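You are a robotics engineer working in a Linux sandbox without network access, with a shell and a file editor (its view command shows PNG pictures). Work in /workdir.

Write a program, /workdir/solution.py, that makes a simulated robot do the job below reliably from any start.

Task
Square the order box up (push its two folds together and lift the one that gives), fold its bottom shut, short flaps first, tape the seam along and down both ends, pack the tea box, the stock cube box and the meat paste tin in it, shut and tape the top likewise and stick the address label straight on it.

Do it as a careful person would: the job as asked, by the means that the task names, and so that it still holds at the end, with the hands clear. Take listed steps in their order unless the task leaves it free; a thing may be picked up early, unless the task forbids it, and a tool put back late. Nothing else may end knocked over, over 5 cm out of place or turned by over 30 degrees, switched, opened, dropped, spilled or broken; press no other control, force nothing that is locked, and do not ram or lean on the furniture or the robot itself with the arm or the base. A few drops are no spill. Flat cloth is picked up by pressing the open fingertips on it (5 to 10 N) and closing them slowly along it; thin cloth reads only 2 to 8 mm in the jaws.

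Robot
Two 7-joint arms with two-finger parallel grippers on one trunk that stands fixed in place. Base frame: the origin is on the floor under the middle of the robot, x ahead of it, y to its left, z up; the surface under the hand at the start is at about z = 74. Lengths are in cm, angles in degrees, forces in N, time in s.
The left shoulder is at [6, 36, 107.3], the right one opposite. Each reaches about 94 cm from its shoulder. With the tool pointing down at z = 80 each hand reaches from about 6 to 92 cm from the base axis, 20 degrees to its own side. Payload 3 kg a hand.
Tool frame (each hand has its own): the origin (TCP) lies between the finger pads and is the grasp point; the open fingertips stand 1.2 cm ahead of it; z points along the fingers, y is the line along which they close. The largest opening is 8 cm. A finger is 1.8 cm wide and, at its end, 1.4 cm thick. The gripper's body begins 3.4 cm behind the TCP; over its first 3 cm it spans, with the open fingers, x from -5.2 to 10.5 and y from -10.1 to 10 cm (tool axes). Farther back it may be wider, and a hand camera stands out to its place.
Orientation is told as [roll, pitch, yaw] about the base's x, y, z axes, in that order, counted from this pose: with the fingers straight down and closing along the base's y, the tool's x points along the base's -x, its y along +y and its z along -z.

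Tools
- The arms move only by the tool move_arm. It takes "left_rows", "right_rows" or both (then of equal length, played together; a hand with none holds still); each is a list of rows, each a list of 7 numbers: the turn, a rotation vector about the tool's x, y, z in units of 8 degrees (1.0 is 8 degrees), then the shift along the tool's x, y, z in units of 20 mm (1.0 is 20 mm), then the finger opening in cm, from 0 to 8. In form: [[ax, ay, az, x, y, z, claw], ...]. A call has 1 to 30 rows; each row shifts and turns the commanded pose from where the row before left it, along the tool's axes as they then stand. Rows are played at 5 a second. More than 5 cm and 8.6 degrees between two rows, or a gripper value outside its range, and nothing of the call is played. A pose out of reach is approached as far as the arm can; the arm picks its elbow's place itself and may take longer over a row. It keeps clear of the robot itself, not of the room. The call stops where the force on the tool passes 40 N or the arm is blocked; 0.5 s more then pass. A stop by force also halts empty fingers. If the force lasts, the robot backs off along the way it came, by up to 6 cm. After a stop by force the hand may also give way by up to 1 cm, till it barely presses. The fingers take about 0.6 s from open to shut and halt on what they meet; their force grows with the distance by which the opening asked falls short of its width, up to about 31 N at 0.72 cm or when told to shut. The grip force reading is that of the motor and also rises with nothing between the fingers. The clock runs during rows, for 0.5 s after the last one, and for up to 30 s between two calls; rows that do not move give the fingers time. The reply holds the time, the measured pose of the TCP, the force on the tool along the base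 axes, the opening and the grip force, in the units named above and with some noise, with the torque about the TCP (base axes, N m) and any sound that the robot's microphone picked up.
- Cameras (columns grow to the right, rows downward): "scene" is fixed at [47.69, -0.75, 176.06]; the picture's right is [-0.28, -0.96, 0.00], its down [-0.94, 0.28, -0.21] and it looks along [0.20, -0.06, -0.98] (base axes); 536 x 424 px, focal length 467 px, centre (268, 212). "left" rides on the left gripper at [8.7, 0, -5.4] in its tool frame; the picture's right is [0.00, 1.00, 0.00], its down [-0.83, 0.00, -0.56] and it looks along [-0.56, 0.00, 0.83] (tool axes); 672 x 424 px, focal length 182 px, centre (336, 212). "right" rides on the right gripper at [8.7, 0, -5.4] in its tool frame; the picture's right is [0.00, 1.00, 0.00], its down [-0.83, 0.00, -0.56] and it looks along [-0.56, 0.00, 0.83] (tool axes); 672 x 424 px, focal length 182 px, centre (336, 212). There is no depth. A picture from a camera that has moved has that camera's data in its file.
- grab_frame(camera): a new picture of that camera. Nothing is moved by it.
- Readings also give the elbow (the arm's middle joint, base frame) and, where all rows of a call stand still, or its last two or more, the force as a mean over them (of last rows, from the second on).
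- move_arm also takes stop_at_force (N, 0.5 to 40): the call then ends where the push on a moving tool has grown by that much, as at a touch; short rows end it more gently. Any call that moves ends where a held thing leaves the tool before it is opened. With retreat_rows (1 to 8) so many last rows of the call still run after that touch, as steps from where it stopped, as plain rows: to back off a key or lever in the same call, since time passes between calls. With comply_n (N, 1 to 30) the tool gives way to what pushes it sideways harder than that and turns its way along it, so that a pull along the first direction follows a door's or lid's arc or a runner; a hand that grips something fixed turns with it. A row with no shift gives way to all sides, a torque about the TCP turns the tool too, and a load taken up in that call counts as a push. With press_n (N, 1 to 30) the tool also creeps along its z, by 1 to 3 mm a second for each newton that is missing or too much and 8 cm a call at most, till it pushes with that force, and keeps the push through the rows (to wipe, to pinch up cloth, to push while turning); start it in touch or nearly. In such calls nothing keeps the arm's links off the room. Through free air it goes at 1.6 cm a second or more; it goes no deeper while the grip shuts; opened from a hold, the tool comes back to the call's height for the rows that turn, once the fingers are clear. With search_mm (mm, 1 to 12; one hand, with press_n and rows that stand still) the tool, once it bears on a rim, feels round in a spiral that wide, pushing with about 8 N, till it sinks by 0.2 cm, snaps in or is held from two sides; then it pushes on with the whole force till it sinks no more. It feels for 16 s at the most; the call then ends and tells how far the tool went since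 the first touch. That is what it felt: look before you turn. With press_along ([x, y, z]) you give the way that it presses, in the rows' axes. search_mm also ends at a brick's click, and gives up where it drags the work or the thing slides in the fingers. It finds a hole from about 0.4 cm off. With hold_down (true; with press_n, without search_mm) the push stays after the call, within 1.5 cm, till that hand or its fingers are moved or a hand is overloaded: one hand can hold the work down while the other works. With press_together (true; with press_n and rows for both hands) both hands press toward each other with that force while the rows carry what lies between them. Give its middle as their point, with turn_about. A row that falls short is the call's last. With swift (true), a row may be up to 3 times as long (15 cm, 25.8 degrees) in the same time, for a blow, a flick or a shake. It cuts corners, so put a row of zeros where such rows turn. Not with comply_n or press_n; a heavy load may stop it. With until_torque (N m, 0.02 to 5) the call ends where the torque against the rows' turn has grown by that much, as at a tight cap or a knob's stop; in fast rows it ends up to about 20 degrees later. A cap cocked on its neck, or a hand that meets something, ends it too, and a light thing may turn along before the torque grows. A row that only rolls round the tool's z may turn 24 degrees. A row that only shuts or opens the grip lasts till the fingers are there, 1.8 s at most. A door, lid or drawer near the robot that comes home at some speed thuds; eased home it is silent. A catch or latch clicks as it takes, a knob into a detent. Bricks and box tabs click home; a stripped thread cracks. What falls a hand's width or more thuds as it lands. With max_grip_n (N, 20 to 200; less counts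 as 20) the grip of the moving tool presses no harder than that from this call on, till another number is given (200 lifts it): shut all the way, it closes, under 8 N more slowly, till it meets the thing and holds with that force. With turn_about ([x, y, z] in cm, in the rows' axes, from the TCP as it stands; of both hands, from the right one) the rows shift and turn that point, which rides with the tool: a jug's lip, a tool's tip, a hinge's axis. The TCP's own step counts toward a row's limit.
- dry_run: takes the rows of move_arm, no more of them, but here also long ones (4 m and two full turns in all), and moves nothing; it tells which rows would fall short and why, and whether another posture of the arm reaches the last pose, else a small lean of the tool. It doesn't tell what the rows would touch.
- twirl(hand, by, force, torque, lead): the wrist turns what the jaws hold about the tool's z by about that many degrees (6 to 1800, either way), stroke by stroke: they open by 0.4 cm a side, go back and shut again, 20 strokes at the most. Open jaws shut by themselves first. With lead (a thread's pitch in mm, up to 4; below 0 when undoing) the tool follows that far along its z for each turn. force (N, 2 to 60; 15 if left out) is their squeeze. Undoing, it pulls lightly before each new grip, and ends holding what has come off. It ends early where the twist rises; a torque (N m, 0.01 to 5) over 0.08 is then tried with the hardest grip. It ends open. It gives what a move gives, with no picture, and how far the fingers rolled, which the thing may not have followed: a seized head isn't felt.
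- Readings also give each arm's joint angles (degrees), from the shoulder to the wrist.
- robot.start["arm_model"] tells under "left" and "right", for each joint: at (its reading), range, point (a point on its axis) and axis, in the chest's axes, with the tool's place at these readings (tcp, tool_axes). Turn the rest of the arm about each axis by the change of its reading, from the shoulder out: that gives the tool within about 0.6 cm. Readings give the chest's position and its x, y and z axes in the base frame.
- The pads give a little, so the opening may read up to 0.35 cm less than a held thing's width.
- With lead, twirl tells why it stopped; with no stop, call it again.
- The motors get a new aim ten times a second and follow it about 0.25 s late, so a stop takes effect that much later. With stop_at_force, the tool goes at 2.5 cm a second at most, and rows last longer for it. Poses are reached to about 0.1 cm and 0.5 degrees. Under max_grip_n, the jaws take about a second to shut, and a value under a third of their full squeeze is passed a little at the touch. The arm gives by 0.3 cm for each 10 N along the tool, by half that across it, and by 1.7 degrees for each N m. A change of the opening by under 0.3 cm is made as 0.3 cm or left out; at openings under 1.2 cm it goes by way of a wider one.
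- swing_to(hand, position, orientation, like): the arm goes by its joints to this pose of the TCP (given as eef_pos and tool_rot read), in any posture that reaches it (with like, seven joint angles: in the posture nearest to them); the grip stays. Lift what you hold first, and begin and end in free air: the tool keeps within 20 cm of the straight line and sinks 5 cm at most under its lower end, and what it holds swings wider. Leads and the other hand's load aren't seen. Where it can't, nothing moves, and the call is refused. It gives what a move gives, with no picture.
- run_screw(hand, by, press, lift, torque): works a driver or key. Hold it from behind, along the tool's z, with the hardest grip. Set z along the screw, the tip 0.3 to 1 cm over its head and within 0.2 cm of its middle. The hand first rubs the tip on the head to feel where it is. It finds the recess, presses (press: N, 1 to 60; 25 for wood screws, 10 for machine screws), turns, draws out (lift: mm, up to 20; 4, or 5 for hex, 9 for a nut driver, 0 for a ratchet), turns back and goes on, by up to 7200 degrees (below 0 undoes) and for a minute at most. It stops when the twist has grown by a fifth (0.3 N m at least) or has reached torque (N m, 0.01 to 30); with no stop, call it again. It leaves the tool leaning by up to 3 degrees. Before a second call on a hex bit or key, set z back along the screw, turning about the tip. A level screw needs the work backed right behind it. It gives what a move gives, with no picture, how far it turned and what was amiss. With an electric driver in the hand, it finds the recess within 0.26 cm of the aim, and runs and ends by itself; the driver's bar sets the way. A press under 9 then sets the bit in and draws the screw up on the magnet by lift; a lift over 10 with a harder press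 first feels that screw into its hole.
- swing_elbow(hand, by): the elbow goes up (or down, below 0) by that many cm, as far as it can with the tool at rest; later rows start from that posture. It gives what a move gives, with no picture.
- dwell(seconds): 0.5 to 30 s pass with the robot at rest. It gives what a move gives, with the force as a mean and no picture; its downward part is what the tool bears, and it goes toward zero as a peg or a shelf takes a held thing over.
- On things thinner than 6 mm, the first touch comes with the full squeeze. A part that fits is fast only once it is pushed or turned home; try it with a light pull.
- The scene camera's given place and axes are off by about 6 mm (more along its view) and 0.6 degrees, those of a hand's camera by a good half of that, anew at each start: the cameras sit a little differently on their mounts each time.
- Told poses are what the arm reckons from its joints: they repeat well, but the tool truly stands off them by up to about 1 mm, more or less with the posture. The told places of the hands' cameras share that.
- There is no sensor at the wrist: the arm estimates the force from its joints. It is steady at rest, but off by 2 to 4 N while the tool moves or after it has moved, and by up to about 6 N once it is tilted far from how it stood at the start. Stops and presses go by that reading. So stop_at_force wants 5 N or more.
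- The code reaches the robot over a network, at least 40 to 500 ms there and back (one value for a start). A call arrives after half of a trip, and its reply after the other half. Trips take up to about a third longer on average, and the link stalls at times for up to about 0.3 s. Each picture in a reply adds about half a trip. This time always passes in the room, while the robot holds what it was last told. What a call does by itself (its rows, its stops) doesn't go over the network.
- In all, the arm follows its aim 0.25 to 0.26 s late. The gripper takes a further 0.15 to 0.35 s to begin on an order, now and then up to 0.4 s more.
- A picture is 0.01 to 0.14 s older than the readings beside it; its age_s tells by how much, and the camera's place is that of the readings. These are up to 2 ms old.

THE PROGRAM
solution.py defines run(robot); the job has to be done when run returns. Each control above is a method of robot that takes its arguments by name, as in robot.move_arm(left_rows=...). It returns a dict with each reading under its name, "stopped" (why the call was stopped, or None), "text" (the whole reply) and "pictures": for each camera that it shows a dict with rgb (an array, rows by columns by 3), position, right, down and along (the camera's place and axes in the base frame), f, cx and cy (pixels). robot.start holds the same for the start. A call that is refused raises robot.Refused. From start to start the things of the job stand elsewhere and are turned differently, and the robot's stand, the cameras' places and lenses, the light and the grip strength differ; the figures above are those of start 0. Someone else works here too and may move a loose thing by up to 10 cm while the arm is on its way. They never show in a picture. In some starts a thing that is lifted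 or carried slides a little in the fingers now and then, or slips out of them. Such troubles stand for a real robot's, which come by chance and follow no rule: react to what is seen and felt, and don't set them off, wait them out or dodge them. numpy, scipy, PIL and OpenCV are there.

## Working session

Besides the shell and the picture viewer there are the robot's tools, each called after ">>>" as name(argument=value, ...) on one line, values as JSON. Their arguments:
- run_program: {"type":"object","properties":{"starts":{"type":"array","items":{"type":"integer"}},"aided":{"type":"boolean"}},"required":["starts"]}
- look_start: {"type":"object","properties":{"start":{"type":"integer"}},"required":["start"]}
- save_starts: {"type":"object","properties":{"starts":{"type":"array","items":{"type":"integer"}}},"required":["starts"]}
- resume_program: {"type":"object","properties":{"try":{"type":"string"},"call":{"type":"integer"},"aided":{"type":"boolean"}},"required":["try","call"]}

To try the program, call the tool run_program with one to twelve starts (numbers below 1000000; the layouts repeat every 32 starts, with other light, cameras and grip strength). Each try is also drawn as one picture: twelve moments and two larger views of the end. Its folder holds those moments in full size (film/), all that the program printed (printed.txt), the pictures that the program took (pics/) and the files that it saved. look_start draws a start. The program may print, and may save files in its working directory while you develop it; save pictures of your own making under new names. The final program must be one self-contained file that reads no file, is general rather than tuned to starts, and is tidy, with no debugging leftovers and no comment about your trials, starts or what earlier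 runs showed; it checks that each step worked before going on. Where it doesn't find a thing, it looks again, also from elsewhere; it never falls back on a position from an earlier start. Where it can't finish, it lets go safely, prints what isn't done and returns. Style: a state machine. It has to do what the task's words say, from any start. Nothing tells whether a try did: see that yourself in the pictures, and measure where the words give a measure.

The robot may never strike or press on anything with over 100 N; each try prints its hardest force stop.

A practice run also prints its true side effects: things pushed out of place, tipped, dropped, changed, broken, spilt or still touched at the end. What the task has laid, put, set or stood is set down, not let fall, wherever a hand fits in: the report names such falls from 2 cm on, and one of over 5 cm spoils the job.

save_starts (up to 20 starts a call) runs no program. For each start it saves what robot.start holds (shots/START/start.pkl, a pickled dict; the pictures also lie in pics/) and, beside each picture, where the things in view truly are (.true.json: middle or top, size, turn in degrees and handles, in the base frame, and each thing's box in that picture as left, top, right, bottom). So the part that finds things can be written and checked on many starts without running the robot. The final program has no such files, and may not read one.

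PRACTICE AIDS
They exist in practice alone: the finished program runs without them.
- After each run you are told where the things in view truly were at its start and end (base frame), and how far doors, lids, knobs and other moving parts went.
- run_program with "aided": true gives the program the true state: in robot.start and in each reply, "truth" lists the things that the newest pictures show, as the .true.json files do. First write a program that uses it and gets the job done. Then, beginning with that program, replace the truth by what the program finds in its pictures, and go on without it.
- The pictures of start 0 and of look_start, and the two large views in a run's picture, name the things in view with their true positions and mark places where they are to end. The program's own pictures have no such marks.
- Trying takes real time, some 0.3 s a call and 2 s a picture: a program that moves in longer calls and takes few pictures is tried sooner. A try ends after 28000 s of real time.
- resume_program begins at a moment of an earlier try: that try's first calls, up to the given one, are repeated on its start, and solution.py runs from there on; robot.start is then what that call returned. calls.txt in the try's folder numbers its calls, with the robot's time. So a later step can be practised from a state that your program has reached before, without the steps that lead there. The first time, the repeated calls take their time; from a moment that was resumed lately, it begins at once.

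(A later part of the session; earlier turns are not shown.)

View /workdir/v/a.png

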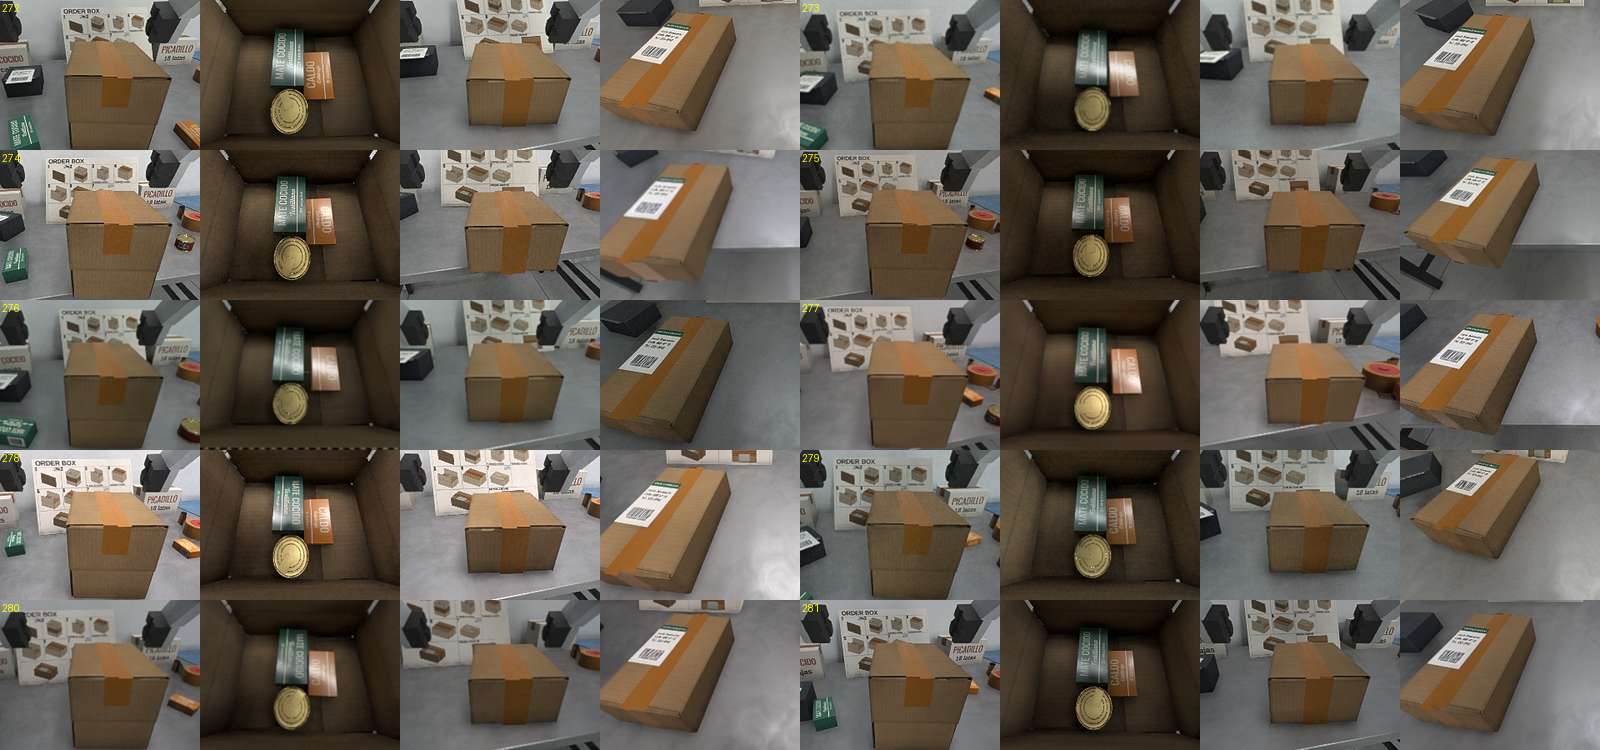

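>>> run_program(starts=[282,283,284,285,286,287,288,289,290,291])

```text
start 282: the program ran to its end; ended at 1637 s after 802 calls; force stops 0; side effects: none; picture: runs/143_start282/film.png
truly, at the start (base frame, cm): order box middle [63.5, 4.5, 74.2], turned -90.0 degrees; tea box middle [56.4, 26.5, 76.0], turned -145.0 degrees; order box inside top [59.0, 4.5, 82.8], turned -90.0 degrees; stock cube box middle [66.0, -31.5, 75.4], turned -4.0 degrees; meat paste tin middle [56.0, -29.0, 75.9], turned -40.0 degrees; address label middle [69.5, 33.0, 81.5], turned -90.0 degrees; order box back bottom flap middle [54.1, -12.5, 75.2], turned to 0.0 degrees (shut 90.0, open 0.0); order box back wall middle [63.5, -12.5, 75.2], turned to 178.0 degrees (shut 90.0, open 0.0); order box left bottom flap middle [54.5, 8.0, 74.9], turned to 0.0 degrees (shut 90.0, open 0.0); label feeder middle [72.1, 33.0, 77.7], turned -90.0 degrees; red tape gun middle [66.9, -45.1, 76.9], turned 10.0 degrees; order box left wall middle [63.5, 8.0, 74.9], turned to 2.0 degrees (shut 90.0, open 0.0); order box back top flap middle [72.9, -12.5, 75.2], turned to 0.0 degrees (shut 90.0, open 0.0); order box front bottom flap middle [54.1, 4.5, 74.2], turned to 0.0 degrees (shut 90.0, open 0.0); order box left top flap middle [72.5, 8.0, 74.9], turned to 0.0 degrees (shut 90.0, open 0.0); order box front top flap middle [72.9, 4.5, 74.2], turned to 0.0 degrees (shut 90.0, open 0.0)
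truly, at the end (base frame, cm): order box middle [60.4, -15.5, 79.2], turned 169.0 degrees; tea box middle [63.3, -10.7, 76.6], turned 78.0 degrees; meat paste tin middle [64.3, -2.0, 76.5], turned -1.0 degrees; address label middle [69.5, 33.0, 81.5], turned -90.0 degrees; order box front top flap middle [61.0, -12.5, 87.4], turned to 45.1 degrees (shut 90.0, open 0.0); order box back top flap middle [62.9, -1.3, 87.5], turned to 42.7 degrees (shut 90.0, open 0.0); red tape gun middle [69.2, -25.4, 81.8], turned -76.0 degrees; order box right top flap middle [54.3, -5.3, 84.1], turned to 88.1 degrees (shut 90.0, open 0.0); order box left top flap middle [69.7, -8.6, 83.3], turned to 98.7 degrees (shut 90.0, open 0.0); order box back wall middle [63.5, 1.6, 79.2], turned to 91.4 degrees (shut 90.0, open 0.0); order box right wall middle [50.0, -4.6, 79.2], turned to 88.6 degrees (shut 90.0, open 0.0); label feeder middle [72.1, 33.0, 77.7], turned -90.0 degrees; order box left bottom flap middle [69.7, -8.6, 74.5], turned to 89.8 degrees (shut 90.0, open 0.0); order box back bottom flap middle [62.6, -2.7, 74.2], turned to 90.1 degrees (shut 90.0, open 0.0)
truly, parts that move: order box back bottom flap turns from 90 (shut) to 0 (open) degrees: 0 at the start, 0 to 90.4 on the way, 90.1 at the end; order box back wall turns from 90 (shut) to 0 (open) degrees: 178 at the start, 47.8 to 178 on the way, 91.4 at the end; order box left bottom flap turns from 90 (shut) to 0 (open) degrees: 0 at the start, 0 to 156.2 on the way, 89.8 at the end; order box left wall turns from 90 (shut) to 0 (open) degrees: 2 at the start, 2 to 132.2 on the way, 88.6 at the end; order box back top flap turns from 90 (shut) to 0 (open) degrees: 0 at the start, -0.6 to 87 on the way, 42.7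 at the end; order box front bottom flap turns from 90 (shut) to 0 (open) degrees: 0 at the start, -0.1 to 90.4 on the way, 90.1 at the end; order box left top flap turns from 90 (shut) to 0 (open) degrees: 0 at the start, 0 to 172 on the way, 98.7 at the end; order box front top flap turns from 90 (shut) to 0 (open) degrees: 0 at the start, -0.9 to 90.1 on the way, 45.1 at the end
tape: stopped in row 20 (right hand): the held thing left the tool; the commanded pose is now the measured one
tape: the tape gun is not to be seen
tape: the tape gun is not to be seen
tape: the tape gun is not to be seen
tape: the tape gun is not to be seen
tape: the tape gun is not to be seen
tape: the tape gun is not to be seen
tape: the tape gun is not to be seen
tape: the tape gun is not to be seen
tape: the tape gun is not to be seen
tape: the tape gun is not to be seen
tape: the tape gun is not to be seen
Not done: tape the top, stick the label on, put the tape gun back

start 283: the program ran to its end; ended at 968 s after 518 calls; force stops 0; side effects: none; picture: runs/143_start283/film.png
truly, at the start (base frame, cm): order box middle [63.4, -2.1, 74.2], turned -72.0 degrees; tea box middle [70.0, 24.3, 76.0], turned -80.0 degrees; order box inside top [59.2, -3.5, 82.8], turned -72.0 degrees; stock cube box middle [81.2, -36.1, 75.4], turned -80.0 degrees; meat paste tin middle [64.6, -36.1, 75.9], turned -168.0 degrees; address label middle [83.2, 17.9, 81.5], turned -56.0 degrees; order box back bottom flap middle [59.7, -21.2, 75.2], turned to 0.0 degrees (shut 90.0, open 0.0); order box right bottom flap middle [61.1, -24.4, 74.5], turned to -0.0 degrees (shut 90.0, open 0.0); order box left wall middle [62.3, 1.2, 74.9], turned to 2.0 degrees (shut 90.0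, open 0.0); order box left top flap middle [70.9, 4.0, 74.9], turned to 0.0 degrees (shut 90.0, open 0.0); order box back wall middle [68.6, -18.3, 75.2], turned to 178.0 degrees (shut 90.0, open 0.0); order box right wall middle [69.7, -21.7, 74.5], turned to 2.0 degrees (shut 90.0, open 0.0); order box left bottom flap middle [53.8, -1.5, 74.9], turned to 0.0 degrees (shut 90.0, open 0.0); label feeder middle [85.4, 19.4, 77.7], turned -56.0 degrees; order box front top flap middle [72.3, 0.8, 74.2], turned to 0.0 degrees (shut 90.0, open 0.0); order box front bottom flap middle [54.5, -5.0, 74.2], turned to 0.0 degrees (shut 90.0, open 0.0)
truly, at the end (base frame, cm): order box middle [61.0, -16.5, 79.2], turned 167.0 degrees; address label middle [64.3, -3.5, 84.5], turned -103.0 degrees; order box front top flap middle [61.9, -12.3, 84.3], turned to 90.2 degrees (shut 90.0, open 0.0); order box right top flap middle [54.9, -6.1, 83.8], turned to 91.0 degrees (shut 90.0, open 0.0); order box back top flap middle [63.2, -3.6, 84.3], turned to 90.3 degrees (shut 90.0, open 0.0); order box right wall middle [50.7, -5.3, 79.2], turned to 87.8 degrees (shut 90.0, open 0.0); order box back wall middle [64.2, 0.6, 79.2], turned to 92.2 degrees (shut 90.0, open 0.0); order box left top flap middle [70.2, -9.8, 83.7], turned to 92.5 degrees (shut 90.0, open 0.0)
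truly, parts that move: order box back bottom flap turns from 90 (shut) to 0 (open) degrees: 0 at the start, 0 to 90.3 on the way, 90 at the end; order box right bottom flap turns from 90 (shut) to 0 (open) degrees: -0 at the start, -0 to 158.2 on the way, 89.7 at the end; order box left wall turns from 90 (shut) to 0 (open) degrees: 2 at the start, 2 to 132.9 on the way, 87.8 at the end; order box left top flap turns from 90 (shut) to 0 (open) degrees: 0 at the start, 0 to 160.1 on the way, 92.5 at the end; order box back wall turns from 90 (shut) to 0 (open) degrees: 178 at the start, 47.1 to 178 on the way, 92.2 at the end; order box right wall turns from 90 (shut) to 0 (open) degrees: 2 at the start, 2 to 132.9 on the way, 87.8 at the end; order box left bottom flap turns from 90 (shut) to 0 (open) degrees: 0 at the start, 0 to 160.3 on the way, 89.7 at the end; order box front top flap turns from 90 (shut) to 0 (open) degrees: 0 at the start, -1.5 to 90.4 on the way, 90.2 at the end
pack: stopped in row 8 (right hand): the held thing left the tool; the commanded pose is now the measured one
The order is packed, taped and labelled.

start 284: the program ran to its end; ended at 858 s after 452 calls; force stops 0; side effects: none; picture: runs/143_start284/film.png
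truly, at the start (base frame, cm): order box middle [69.2, -4.0, 74.2], turned -101.0 degrees; tea box middle [61.0, 26.0, 76.0], turned -29.0 degrees; order box inside top [64.8, -3.2, 82.8], turned -101.0 degrees; stock cube box middle [71.9, -38.2, 75.4], turned -148.0 degrees; meat paste tin middle [56.9, -40.2, 75.9], turned 148.0 degrees; address label middle [78.8, 20.4, 81.5], turned -64.0 degrees; order box back wall middle [65.9, -20.7, 75.2], turned to 178.0 degrees (shut 90.0, open 0.0); order box back bottom flap middle [56.7, -18.9, 75.2], turned to 0.0 degrees (shut 90.0, open 0.0); order box back top flap middle [75.1, -22.5, 75.2], turned to 0.0 degrees (shut 90.0, open 0.0); order box front bottom flap middle [59.9, -2.2, 74.2], turned to 0.0 degrees (shut 90.0, open 0.0); order box left bottom flap middle [61.0, 1.2, 74.9], turned to 0.0 degrees (shut 90.0, open 0.0); order box left wall middle [69.8, -0.6, 74.9], turned to 2.0 degrees (shut 90.0, open 0.0); order box front top flap middle [78.4, -5.8, 74.2], turned to 0.0 degrees (shut 90.0, open 0.0); red tape gun middle [72.5, -57.4, 76.9], turned 9.0 degrees; order box left top flap middle [78.7, -2.3, 74.9], turned to 0.0 degrees (shut 90.0, open 0.0); label feeder middle [81.2, 21.6, 77.7], turned -64.0 degrees
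truly, at the end (base frame, cm): order box middle [59.7, -16.3, 79.2], turned 169.0 degrees; address label middle [62.7, -3.5, 84.5], turned -102.0 degrees; order box front top flap middle [60.5, -12.1, 84.3], turned to 90.2 degrees (shut 90.0, open 0.0); order box right top flap middle [53.4, -6.0, 83.8], turned to 91.6 degrees (shut 90.0, open 0.0); order box back top flap middle [61.6, -3.4, 84.3], turned to 90.3 degrees (shut 90.0, open 0.0); order box back wall middle [62.5, 0.8, 79.2], turned to 92.2 degrees (shut 90.0, open 0.0); order box right wall middle [49.1, -5.3, 79.2], turned to 87.8 degrees (shut 90.0, open 0.0); order box left top flap middle [68.8, -9.4, 83.7], turned to 92.4 degrees (shut 90.0, open 0.0)
truly, parts that move: order box back wall turns from 90 (shut) to 0 (open) degrees: 178 at the start, 48 to 178 on the way, 92.2 at the end; order box back bottom flap turns from 90 (shut) to 0 (open) degrees: 0 at the start, -0.5 to 90.5 on the way, 90 at the end; order box back top flap turns from 90 (shut) to 0 (open) degrees: 0 at the start, -0.1 to 90.3 on the way, 90.3 at the end; order box front bottom flap turns from 90 (shut) to 0 (open) degrees: 0 at the start, -0.5 to 90.4 on the way, 90 at the end; order box left bottom flap turns from 90 (shut) to 0 (open) degrees: 0 at the start, 0 to 156.2 on the way, 89.7 at the end; order box left wall turns from 90 (shut) to 0 (open) degrees: 2 at the start, 2 to 132 on the way, 87.8 at the end; order box front top flap turns from 90 (shut) to 0 (open) degrees: 0 at the start, -1 to 90.4 on the way, 90.2 at the end; order box left top flap turns from 90 (shut) to 0 (open) degrees: 0 at the start, 0 to 159.7 on the way, 92.4 at the end
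The order is packed, taped and labelled.

start 285: the program ran to its end; ended at 1318 s after 769 calls; force stops 1, the hardest at 40 N; side effects: none; picture: runs/143_start285/film.png
truly, at the start (base frame, cm): tea box middle [58.2, 22.6, 76.0], turned 95.0 degrees; order box inside top [67.2, -2.1, 82.8], turned -90.0 degrees; stock cube box middle [73.7, -35.8, 75.4], turned -1.0 degrees; meat paste tin middle [65.4, -34.1, 75.9], turned 1.0 degrees; address label middle [68.3, 19.9, 81.5], turned -73.0 degrees; order box back bottom flap middle [62.1, -19.1, 75.2], turned to 0.0 degrees (shut 90.0, open 0.0); order box right bottom flap middle [62.5, -22.6, 74.5], turned to -0.0 degrees (shut 90.0, open 0.0); label feeder middle [70.8, 20.6, 77.7], turned -73.0 degrees; order box back wall middle [71.5, -19.1, 75.2], turned to 178.0 degrees (shut 90.0, open 0.0); order box right wall middle [71.5, -22.7, 74.5], turned to 2.0 degrees (shut 90.0, open 0.0); order box left bottom flap middle [62.6, 1.4, 74.9], turned to 0.0 degrees (shut 90.0, open 0.0); order box front bottom flap middle [62.2, -2.1, 74.2], turned to 0.0 degrees (shut 90.0, open 0.0); order box left wall middle [71.6, 1.4, 74.9], turned to 2.0 degrees (shut 90.0, open 0.0); order box right top flap middle [80.5, -22.7, 74.5], turned to -0.0 degrees (shut 90.0, open 0.0); order box back top flap middle [80.9, -19.2, 75.2], turned to 0.0 degrees (shut 90.0, open 0.0)
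truly, at the end (base frame, cm): order box middle [60.9, -18.0, 79.2], turned 168.0 degrees; address label middle [63.8, -5.2, 84.5], turned -104.0 degrees; order box front top flap middle [61.8, -13.7, 84.3], turned to 90.1 degrees (shut 90.0, open 0.0); order box right top flap middle [54.8, -7.7, 83.9], turned to 90.0 degrees (shut 90.0, open 0.0); order box back top flap middle [63.2, -5.1, 84.3], turned to 90.2 degrees (shut 90.0, open 0.0); order box right wall middle [50.6, -6.9, 79.2], turned to 88.8 degrees (shut 90.0, open 0.0); order box back wall middle [64.1, -0.9, 79.2], turned to 91.2 degrees (shut 90.0, open 0.0); order box left top flap middle [70.2, -11.1, 83.3], turned to 98.5 degrees (shut 90.0, open 0.0); label feeder middle [70.8, 20.6, 77.7], turned -73.0 degrees
truly, parts that move: order box back bottom flap turns from 90 (shut) to 0 (open) degrees: 0 at the start, -0.9 to 90.4 on the way, 90 at the end; order box right bottom flap turns from 90 (shut) to 0 (open) degrees: -0 at the start, -0 to 165.6 on the way, 89.7 at the end; order box back wall turns from 90 (shut) to 0 (open) degrees: 178 at the start, 47.6 to 178 on the way, 91.2 at the end; order box right wall turns from 90 (shut) to 0 (open) degrees: 2 at the start, 2 to 132.4 on the way, 88.8 at the end; order box left bottom flap turns from 90 (shut) to 0 (open) degrees: 0 at the start, 0 to 163.1 on the way, 89.7 at the end; order box front bottom flap turns from 90 (shut) to 0 (open) degrees: 0 at the start, -0.9 to 90.4 on the way, 90 at the end; order box left wall turns from 90 (shut) to 0 (open) degrees: 2 at the start, 2 to 132.4 on the way, 88.8 at the end; order box right top flap turns from 90 (shut) to 0 (open) degrees: -0 at the start, -0 to 137.3 on the way, 90 at the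 end
pack: stopped in row 17 (left hand): the held thing left the tool; the commanded pose is now the measured one
tape: the tape gun slipped from the jaws
tape: the tape gun did not lie where the right hand could take it
tape: the tape gun did not lie where the right hand could take it
tape: the tape gun did not lie where the right hand could take it
tape: the tape gun had to be taken out of the way of the box
tape: the tape gun did not lie where the right hand could take it
tape: the tape gun had to be taken out of the way of the box
tape: the box had to be slid back to its place
tape: the tape gun slipped from the jaws
The order is packed, taped and labelled.

start 286: the program ran to its end; ended at 799 s after 441 calls; force stops 0; side effects: none; picture: runs/143_start286/film.png
truly, at the start (base frame, cm): order box middle [62.5, -0.8, 74.2], turned -104.0 degrees; tea box middle [55.6, 32.8, 76.0], turned 21.0 degrees; order box inside top [58.2, 0.3, 82.8], turned -104.0 degrees; stock cube box middle [71.8, -34.0, 75.4], turned 7.0 degrees; meat paste tin middle [51.4, -36.0, 75.9], turned -71.0 degrees; address label middle [78.8, 19.9, 81.5], turned -76.0 degrees; label feeder middle [81.3, 20.6, 77.7], turned -76.0 degrees; order box back wall middle [58.4, -17.2, 75.2], turned to 178.0 degrees (shut 90.0, open 0.0); order box back top flap middle [67.5, -19.5, 75.2], turned to 0.0 degrees (shut 90.0, open 0.0); order box right bottom flap middle [48.8, -18.5, 74.5], turned to -0.0 degrees (shut 90.0, open 0.0); order box back bottom flap middle [49.3, -15.0, 75.2], turned to 0.0 degrees (shut 90.0, open 0.0); order box left wall middle [63.3, 2.7, 74.9], turned to 2.0 degrees (shut 90.0, open 0.0); order box left bottom flap middle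 [54.6, 4.8, 74.9], turned to 0.0 degrees (shut 90.0, open 0.0); order box left top flap middle [72.1, 0.5, 74.9], turned to 0.0 degrees (shut 90.0, open 0.0); order box front bottom flap middle [53.4, 1.5, 74.2], turned to 0.0 degrees (shut 90.0, open 0.0); red tape gun middle [62.4, -50.6, 76.9], turned 11.0 degrees
truly, at the end (base frame, cm): order box middle [58.9, -16.1, 79.2], turned 170.0 degrees; address label middle [61.8, -3.4, 84.5], turned -101.0 degrees; order box front top flap middle [59.7, -11.8, 84.3], turned to 90.2 degrees (shut 90.0, open 0.0); order box back top flap middle [60.5, -3.1, 84.3], turned to 90.3 degrees (shut 90.0, open 0.0); order box right top flap middle [52.4, -5.9, 83.9], turned to 90.6 degrees (shut 90.0, open 0.0); order box back wall middle [61.3, 1.2, 79.2], turned to 92.2 degrees (shut 90.0, open 0.0); order box right wall middle [48.1, -5.3, 79.2], turned to 87.8 degrees (shut 90.0, open 0.0); red tape gun middle [62.5, -50.9, 76.9], turned 10.0 degrees
truly, parts that move: order box back wall turns from 90 (shut) to 0 (open) degrees: 178 at the start, 48 to 178 on the way, 92.2 at the end; order box back top flap turns from 90 (shut) to 0 (open) degrees: 0 at the start, -0.5 to 90.3 on the way, 90.3 at the end; order box right bottom flap turns from 90 (shut) to 0 (open) degrees: -0 at the start, -0 to 167.8 on the way, 89.7 at the end; order box back bottom flap turns from 90 (shut) to 0 (open) degrees: 0 at the start, 0 to 90.4 on the way, 90 at the end; order box left wall turns from 90 (shut) to 0 (open) degrees: 2 at the start, 2 to 132 on the way, 87.8 at the end; order box left bottom flap turns from 90 (shut) to 0 (open) degrees: 0 at the start, 0 to 155.1 on the way, 89.7 at the end; order box left top flap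 turns from 90 (shut) to 0 (open) degrees: 0 at the start, 0 to 160.8 on the way, 92.9 at the end; order box front bottom flap turns from 90 (shut) to 0 (open) degrees: 0 at the start, 0 to 90.3 on the way, 90 at the end
The order is packed, taped and labelled.

start 287: the program ran to its end; ended at 945 s after 520 calls; force stops 0; side effects: none; picture: runs/143_start287/film.png
truly, at the start (base frame, cm): tea box middle [51.9, 36.7, 76.0], turned 32.0 degrees; order box inside top [58.7, 10.4, 82.8], turned -84.0 degrees; stock cube box middle [56.5, -31.5, 75.4], turned 10.0 degrees; meat paste tin middle [76.1, -28.7, 75.9], turned 79.0 degrees; address label middle [69.5, 33.0, 81.5], turned -90.0 degrees; order box back bottom flap middle [55.5, -6.9, 75.2], turned to 0.0 degrees (shut 90.0, open 0.0); order box back wall middle [64.8, -6.0, 75.2], turned to 178.0 degrees (shut 90.0, open 0.0); order box back top flap middle [74.1, -5.1, 75.2], turned to 0.0 degrees (shut 90.0, open 0.0); order box left bottom flap middle [53.9, 13.5, 74.9], turned to 0.0 degrees (shut 90.0, open 0.0); order box front bottom flap middle [53.8, 10.0, 74.2], turned to 0.0 degrees (shut 90.0, open 0.0); order box left wall middle [62.8, 14.4, 74.9], turned to 2.0 degrees (shut 90.0, open 0.0); red tape gun middle [66.9, -45.1, 76.9], turned 10.0 degrees; label feeder middle [72.1, 33.0, 77.7], turned -90.0 degrees; order box left top flap middle [71.8, 15.2, 74.9], turned to 0.0 degrees (shut 90.0, open 0.0); order box front top flap middle [72.5, 11.8, 74.2], turned to 0.0 degrees (shut 90.0, open 0.0)
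truly, at the end (base frame, cm): order box middle [62.1, -16.7, 79.2], turned 166.0 degrees; address label middle [65.5, -4.2, 84.5], turned -105.0 degrees; order box right top flap middle [56.3, -6.1, 83.9], turned to 90.8 degrees (shut 90.0, open 0.0); order box front top flap middle [63.1, -12.5, 84.3], turned to 90.2 degrees (shut 90.0, open 0.0); order box back top flap middle [64.6, -3.9, 84.3], turned to 90.3 degrees (shut 90.0, open 0.0); order box right wall middle [52.1, -5.2, 79.2], turned to 87.8 degrees (shut 90.0, open 0.0); order box back wall middle [65.7, 0.3, 79.2], turned to 92.2 degrees (shut 90.0, open 0.0); order box left top flap middle [71.5, -10.2, 83.6], turned to 93.5 degrees (shut 90.0, open 0.0); red tape gun middle [67.3, -44.9, 76.9], turned 10.0 degrees
truly, parts that move: order box back bottom flap turns from 90 (shut) to 0 (open) degrees: 0 at the start, -0.9 to 90.4 on the way, 90 at the end; order box back wall turns from 90 (shut) to 0 (open) degrees: 178 at the start, 47.5 to 178 on the way, 92.2 at the end; order box back top flap turns from 90 (shut) to 0 (open) degrees: 0 at the start, -0.3 to 90.3 on the way, 90.3 at the end; order box left bottom flap turns from 90 (shut) to 0 (open) degrees: 0 at the start, 0 to 152 on the way, 89.7 at the end; order box front bottom flap turns from 90 (shut) to 0 (open) degrees: 0 at the start, -0.7 to 90.3 on the way, 90 at the end; order box left wall turns from 90 (shut) to 0 (open) degrees: 2 at the start, 2 to 132.5 on the way, 87.8 at the end; order box left top flap turns from 90 (shut) to 0 (open) degrees: 0 at the start, 0 to 162.4 on the way, 93.5 at the end; order box front top flap turns from 90 (shut) to 0 (open) degrees: 0 at the start, -0.8 to 90.4 on the way, 90.2 at the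 end
pack: the jaws missed the meat paste tin
tape: the tape gun has slid down in the jaws
tape: the box had to be slid back to its place
The order is packed, taped and labelled.

start 288: the program ran to its end; ended at 798 s after 455 calls; force stops 0; side effects: none; picture: runs/143_start288/film.png
truly, at the start (base frame, cm): tea box middle [49.4, 14.6, 76.0], turned -91.0 degrees; order box inside top [62.3, -1.6, 82.8], turned -97.0 degrees; stock cube box middle [72.5, -39.1, 75.4], turned 44.0 degrees; meat paste tin middle [61.5, -39.4, 75.9], turned 167.0 degrees; address label middle [55.6, 28.2, 81.5], turned -74.0 degrees; label feeder middle [58.1, 28.9, 77.7], turned -74.0 degrees; order box left bottom flap middle [58.2, 2.5, 74.9], turned to 0.0 degrees (shut 90.0, open 0.0); order box right wall middle [64.0, -22.5, 74.5], turned to 2.0 degrees (shut 90.0, open 0.0); order box right bottom flap middle [55.1, -21.3, 74.5], turned to -0.0 degrees (shut 90.0, open 0.0); order box back wall middle [64.5, -19.0, 75.2], turned to 178.0 degrees (shut 90.0, open 0.0); order box back bottom flap middle [55.2, -17.8, 75.2], turned to 0.0 degrees (shut 90.0, open 0.0); order box front bottom flap middle [57.4, -1.0, 74.2], turned to 0.0 degrees (shut 90.0, open 0.0); order box right top flap middle [72.9, -23.7, 74.5], turned to -0.0 degrees (shut 90.0, open 0.0); order box back top flap middle [73.8, -20.2, 75.2], turned to 0.0 degrees (shut 90.0, open 0.0); order box left wall middle [67.1, 1.3, 74.9], turned to 2.0 degrees (shut 90.0, open 0.0); red tape gun middle [70.7, -56.0, 76.9], turned 13.0 degrees
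truly, at the end (base frame, cm): order box middle [60.6, -16.8, 79.2], turned 166.0 degrees; address label middle [64.4, -4.2, 84.5], turned -105.0 degrees; order box right top flap middle [55.0, -6.3, 83.9], turned to 90.0 degrees (shut 90.0, open 0.0); order box front top flap middle [61.7, -12.6, 84.3], turned to 90.1 degrees (shut 90.0, open 0.0); order box back top flap middle [63.5, -4.0, 84.3], turned to 90.3 degrees (shut 90.0, open 0.0); order box right wall middle [50.8, -5.3, 79.2], turned to 88.8 degrees (shut 90.0, open 0.0); label feeder middle [58.1, 28.9, 77.7], turned -74.0 degrees; order box back wall middle [64.6, 0.2, 79.2], turned to 91.2 degrees (shut 90.0, open 0.0); order box left top flap middle [70.3, -10.3, 83.3], turned to 98.3 degrees (shut 90.0, open 0.0)
truly, parts that move: order box left bottom flap turns from 90 (shut) to 0 (open) degrees: 0 at the start, 0 to 160 on the way, 89.7 at the end; order box right wall turns from 90 (shut) to 0 (open) degrees: 2 at the start, 2 to 132.4 on the way, 88.8 at the end; order box right bottom flap turns from 90 (shut) to 0 (open) degrees: -0 at the start, -0 to 163 on the way, 89.7 at the end; order box back wall turns from 90 (shut) to 0 (open) degrees: 178 at the start, 47.6 to 178 on the way, 91.2 at the end; order box back bottom flap turns from 90 (shut) to 0 (open) degrees: 0 at the start, 0 to 90.4 on the way, 90 at the end; order box front bottom flap turns from 90 (shut) to 0 (open) degrees: 0 at the start, 0 to 90.4 on the way, 90 at the end; order box right top flap turns from 90 (shut) to 0 (open) degrees: -0 at the start, -0 to 137.4 on the way, 90 at the end; order box back top flap turns from 90 (shut) to 0 (open) degrees: 0 at the start, 0 to 90.3 on the way, 90.3 at the end
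The order is packed, taped and labelled.

start 289: the program ran to its end; ended at 867 s after 473 calls; force stops 0; side effects: none; picture: runs/143_start289/film.png
truly, at the start (base frame, cm): tea box middle [72.0, 21.3, 76.0], turned -172.0 degrees; order box inside top [68.9, 3.9, 82.8], turned -93.0 degrees; stock cube box middle [82.9, -30.7, 75.4], turned -84.0 degrees; meat paste tin middle [61.4, -29.2, 75.9], turned -83.0 degrees; address label middle [67.2, 33.9, 81.5], turned -52.0 degrees; order box right bottom flap middle [63.2, -16.3, 74.5], turned to -0.0 degrees (shut 90.0, open 0.0); order box back bottom flap middle [63.0, -12.7, 75.2], turned to 0.0 degrees (shut 90.0, open 0.0); label feeder middle [69.2, 35.5, 77.7], turned -52.0 degrees; order box right wall middle [72.2, -16.8, 74.5], turned to 2.0 degrees (shut 90.0, open 0.0); order box back wall middle [72.4, -13.3, 75.2], turned to 178.0 degrees (shut 90.0, open 0.0); order box left bottom flap middle [64.6, 7.7, 74.9], turned to 0.0 degrees (shut 90.0, open 0.0); order box front bottom flap middle [64.0, 4.2, 74.2], turned to 0.0 degrees (shut 90.0, open 0.0); order box right top flap middle [81.2, -17.3, 74.5], turned to -0.0 degrees (shut 90.0, open 0.0); order box left wall middle [73.6, 7.2, 74.9], turned to 2.0 degrees (shut 90.0, open 0.0); order box back top flap middle [81.8, -13.8, 75.2], turned to 0.0 degrees (shut 90.0, open 0.0); order box left top flap middle [82.6, 6.7, 74.9], turned to 0.0 degrees (shut 90.0, open 0.0)
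truly, at the end (base frame, cm): order box middle [61.2, -16.2, 79.2], turned 168.0 degrees; address label middle [64.4, -3.2, 84.5], turned -101.0 degrees; order box right top flap middle [55.0, -5.9, 83.9], turned to 90.0 degrees (shut 90.0, open 0.0); order box front top flap middle [62.1, -12.0, 84.3], turned to 90.2 degrees (shut 90.0, open 0.0); order box back top flap middle [63.2, -3.3, 84.3], turned to 90.2 degrees (shut 90.0, open 0.0); order box right wall middle [50.7, -5.2, 79.2], turned to 87.8 degrees (shut 90.0, open 0.0); order box back wall middle [64.1, 0.9, 79.2], turned to 92.2 degrees (shut 90.0, open 0.0); order box left top flap middle [70.3, -9.4, 83.7], turned to 93.2 degrees (shut 90.0, open 0.0)
truly, parts that move: order box right bottom flap turns from 90 (shut) to 0 (open) degrees: -0 at the start, -0 to 166.2 on the way, 89.7 at the end; order box back bottom flap turns from 90 (shut) to 0 (open) degrees: 0 at the start, -1.5 to 90.3 on the way, 90 at the end; order box right wall turns from 90 (shut) to 0 (open) degrees: 2 at the start, 2 to 132.4 on the way, 87.8 at the end; order box back wall turns from 90 (shut) to 0 (open) degrees: 178 at the start, 47.6 to 178 on the way, 92.2 at the end; order box left bottom flap turns from 90 (shut) to 0 (open) degrees: 0 at the start, 0 to 154.2 on the way, 89.7 at the end; order box front bottom flap turns from 90 (shut) to 0 (open) degrees: 0 at the start, -1.4 to 90.3 on the way, 90 at the end; order box right top flap turns from 90 (shut) to 0 (open) degrees: -0 at the start, -0 to 154.4 on the way, 90 at the end; order box left wall turns from 90 (shut) to 0 (open) degrees: 2 at the start, 2 to 132.4 on the way, 87.8 at the end
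The order is packed, taped and labelled.

start 290: the program ran to its end; ended at 798 s after 460 calls; force stops 0; side effects: none; picture: runs/143_start290/film.png
truly, at the start (base frame, cm): order box middle [66.0, 3.9, 74.2], turned -78.0 degrees; tea box middle [62.3, 26.2, 76.0], turned -25.0 degrees; order box inside top [61.6, 3.0, 82.8], turned -78.0 degrees; stock cube box middle [71.2, -34.9, 75.4], turned -179.0 degrees; meat paste tin middle [55.9, -30.9, 75.9], turned -151.0 degrees; address label middle [80.3, 27.4, 81.5], turned -104.0 degrees; order box back bottom flap middle [60.2, -14.7, 75.2], turned to 0.0 degrees (shut 90.0, open 0.0); order box back wall middle [69.4, -12.8, 75.2], turned to 178.0 degrees (shut 90.0, open 0.0); order box left bottom flap middle [56.5, 5.5, 74.9], turned to 0.0 degrees (shut 90.0, open 0.0); order box front bottom flap middle [56.8, 2.0, 74.2], turned to 0.0 degrees (shut 90.0, open 0.0); order box left wall middle [65.3, 7.3, 74.9], turned to 2.0 degrees (shut 90.0, open 0.0); order box back top flap middle [78.6, -10.9, 75.2], turned to 0.0 degrees (shut 90.0, open 0.0); order box left top flap middle [74.1, 9.1, 74.9], turned to 0.0 degrees (shut 90.0, open 0.0); red tape gun middle [70.3, -52.6, 76.9], turned 16.0 degrees; order box front top flap middle [75.2, 5.7, 74.2], turned to 0.0 degrees (shut 90.0, open 0.0)
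truly, at the end (base frame, cm): order box middle [61.3, -16.9, 79.2], turned 166.0 degrees; address label middle [64.9, -4.3, 84.5], turned -105.0 degrees; order box front top flap middle [62.3, -12.7, 84.3], turned to 90.1 degrees (shut 90.0, open 0.0); order box right top flap middle [55.5, -6.3, 83.9], turned to 90.0 degrees (shut 90.0, open 0.0); order box back top flap middle [63.8, -4.1, 84.3], turned to 90.2 degrees (shut 90.0, open 0.0); order box right wall middle [51.3, -5.4, 79.2], turned to 87.7 degrees (shut 90.0, open 0.0); order box back wall middle [64.9, 0.1, 79.2], turned to 92.3 degrees (shut 90.0, open 0.0); order box left top flap middle [70.7, -10.4, 83.5], turned to 95.3 degrees (shut 90.0, open 0.0)
truly, parts that move: order box back bottom flap turns from 90 (shut) to 0 (open) degrees: 0 at the start, 0 to 90.4 on the way, 90 at the end; order box back wall turns from 90 (shut) to 0 (open) degrees: 178 at the start, 47.7 to 178 on the way, 92.3 at the end; order box left bottom flap turns from 90 (shut) to 0 (open) degrees: 0 at the start, 0 to 157 on the way, 89.7 at the end; order box front bottom flap turns from 90 (shut) to 0 (open) degrees: 0 at the start, 0 to 90.4 on the way, 90 at the end; order box left wall turns from 90 (shut) to 0 (open) degrees: 2 at the start, 2 to 132.3 on the way, 87.7 at the end; order box back top flap turns from 90 (shut) to 0 (open) degrees: 0 at the start, 0 to 90.3 on the way, 90.2 at the end; order box left top flap turns from 90 (shut) to 0 (open) degrees: 0 at the start, 0 to 165.8 on the way, 95.3 at the end; order box front top flap turns from 90 (shut) to 0 (open) degrees: 0 at the start, -1.2 to 90.3 on the way, 90.1 at the end
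The order is packed, taped and labelled.

start 291: the program ran to its end; ended at 930 s after 456 calls; force stops 0; side effects: none; picture: runs/143_start291/film.png
truly, at the start (base frame, cm): tea box middle [54.4, 20.3, 76.0], turned 1.0 degrees; order box inside top [54.2, -5.7, 82.8], turned -83.0 degrees; stock cube box middle [69.7, -36.7, 75.4], turned 3.0 degrees; meat paste tin middle [54.3, -42.4, 75.9], turned 104.0 degrees; address label middle [81.0, 15.6, 81.5], turned -83.0 degrees; order box back bottom flap middle [51.3, -23.1, 75.2], turned to 0.0 degrees (shut 90.0, open 0.0); order box back wall middle [60.6, -22.1, 75.2], turned to 178.0 degrees (shut 90.0, open 0.0); order box back top flap middle [69.9, -21.0, 75.2], turned to 0.0 degrees (shut 90.0, open 0.0); order box left bottom flap middle [49.3, -2.7, 74.9], turned to 0.0 degrees (shut 90.0, open 0.0); order box left wall middle [58.2, -1.7, 74.9], turned to 2.0 degrees (shut 90.0, open 0.0); order box front bottom flap middle [49.3, -6.2, 74.2], turned to 0.0 degrees (shut 90.0, open 0.0); order box left top flap middle [67.2, -0.7, 74.9], turned to 0.0 degrees (shut 90.0, open 0.0); order box front top flap middle [68.0, -4.1, 74.2], turned to 0.0 degrees (shut 90.0, open 0.0); label feeder middle [83.6, 15.9, 77.7], turned -83.0 degrees; red tape gun middle [66.2, -59.2, 76.9], turned -5.0 degrees
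truly, at the end (base frame, cm): order box middle [60.4, -18.3, 79.2], turned 167.0 degrees; address label middle [63.4, -5.7, 84.5], turned -105.0 degrees; order box front top flap middle [61.4, -14.1, 84.3], turned to 90.1 degrees (shut 90.0, open 0.0); order box right top flap middle [54.6, -8.0, 83.9], turned to 90.0 degrees (shut 90.0, open 0.0); order box back top flap middle [63.1, -5.6, 84.3], turned to 90.2 degrees (shut 90.0, open 0.0); order box right wall middle [50.4, -7.1, 79.2], turned to 88.9 degrees (shut 90.0, open 0.0); order box back wall middle [64.0, -1.4, 79.2], turned to 91.1 degrees (shut 90.0, open 0.0); order box left top flap middle [69.9, -11.7, 83.2], turned to 100.1 degrees (shut 90.0, open 0.0)
truly, parts that move: order box back bottom flap turns from 90 (shut) to 0 (open) degrees: 0 at the start, 0 to 90.4 on the way, 90 at the end; order box back wall turns from 90 (shut) to 0 (open) degrees: 178 at the start, 47.3 to 178 on the way, 91.1 at the end; order box back top flap turns from 90 (shut) to 0 (open) degrees: 0 at the start, 0 to 90.3 on the way, 90.2 at the end; order box left bottom flap turns from 90 (shut) to 0 (open) degrees: 0 at the start, 0 to 158.3 on the way, 89.7 at the end; order box left wall turns from 90 (shut) to 0 (open) degrees: 2 at the start, 2 to 132.7 on the way, 88.9 at the end; order box front bottom flap turns from 90 (shut) to 0 (open) degrees: 0 at the start, -0.3 to 90.3 on the way, 90 at the end; order box left top flap turns from 90 (shut) to 0 (open) degrees: 0 at the start, 0 to 172 on the way, 100.1 at the end; order box front top flap turns from 90 (shut) to 0 (open) degrees: 0 at the start, -1 to 90.3 on the way, 90.1 at the end
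The order is packed, taped and labelled.
```

```bash
cd /workdir; cmp solution.py v/fallback_141.py && echo same; python ver.py 143
```

```text
same
```

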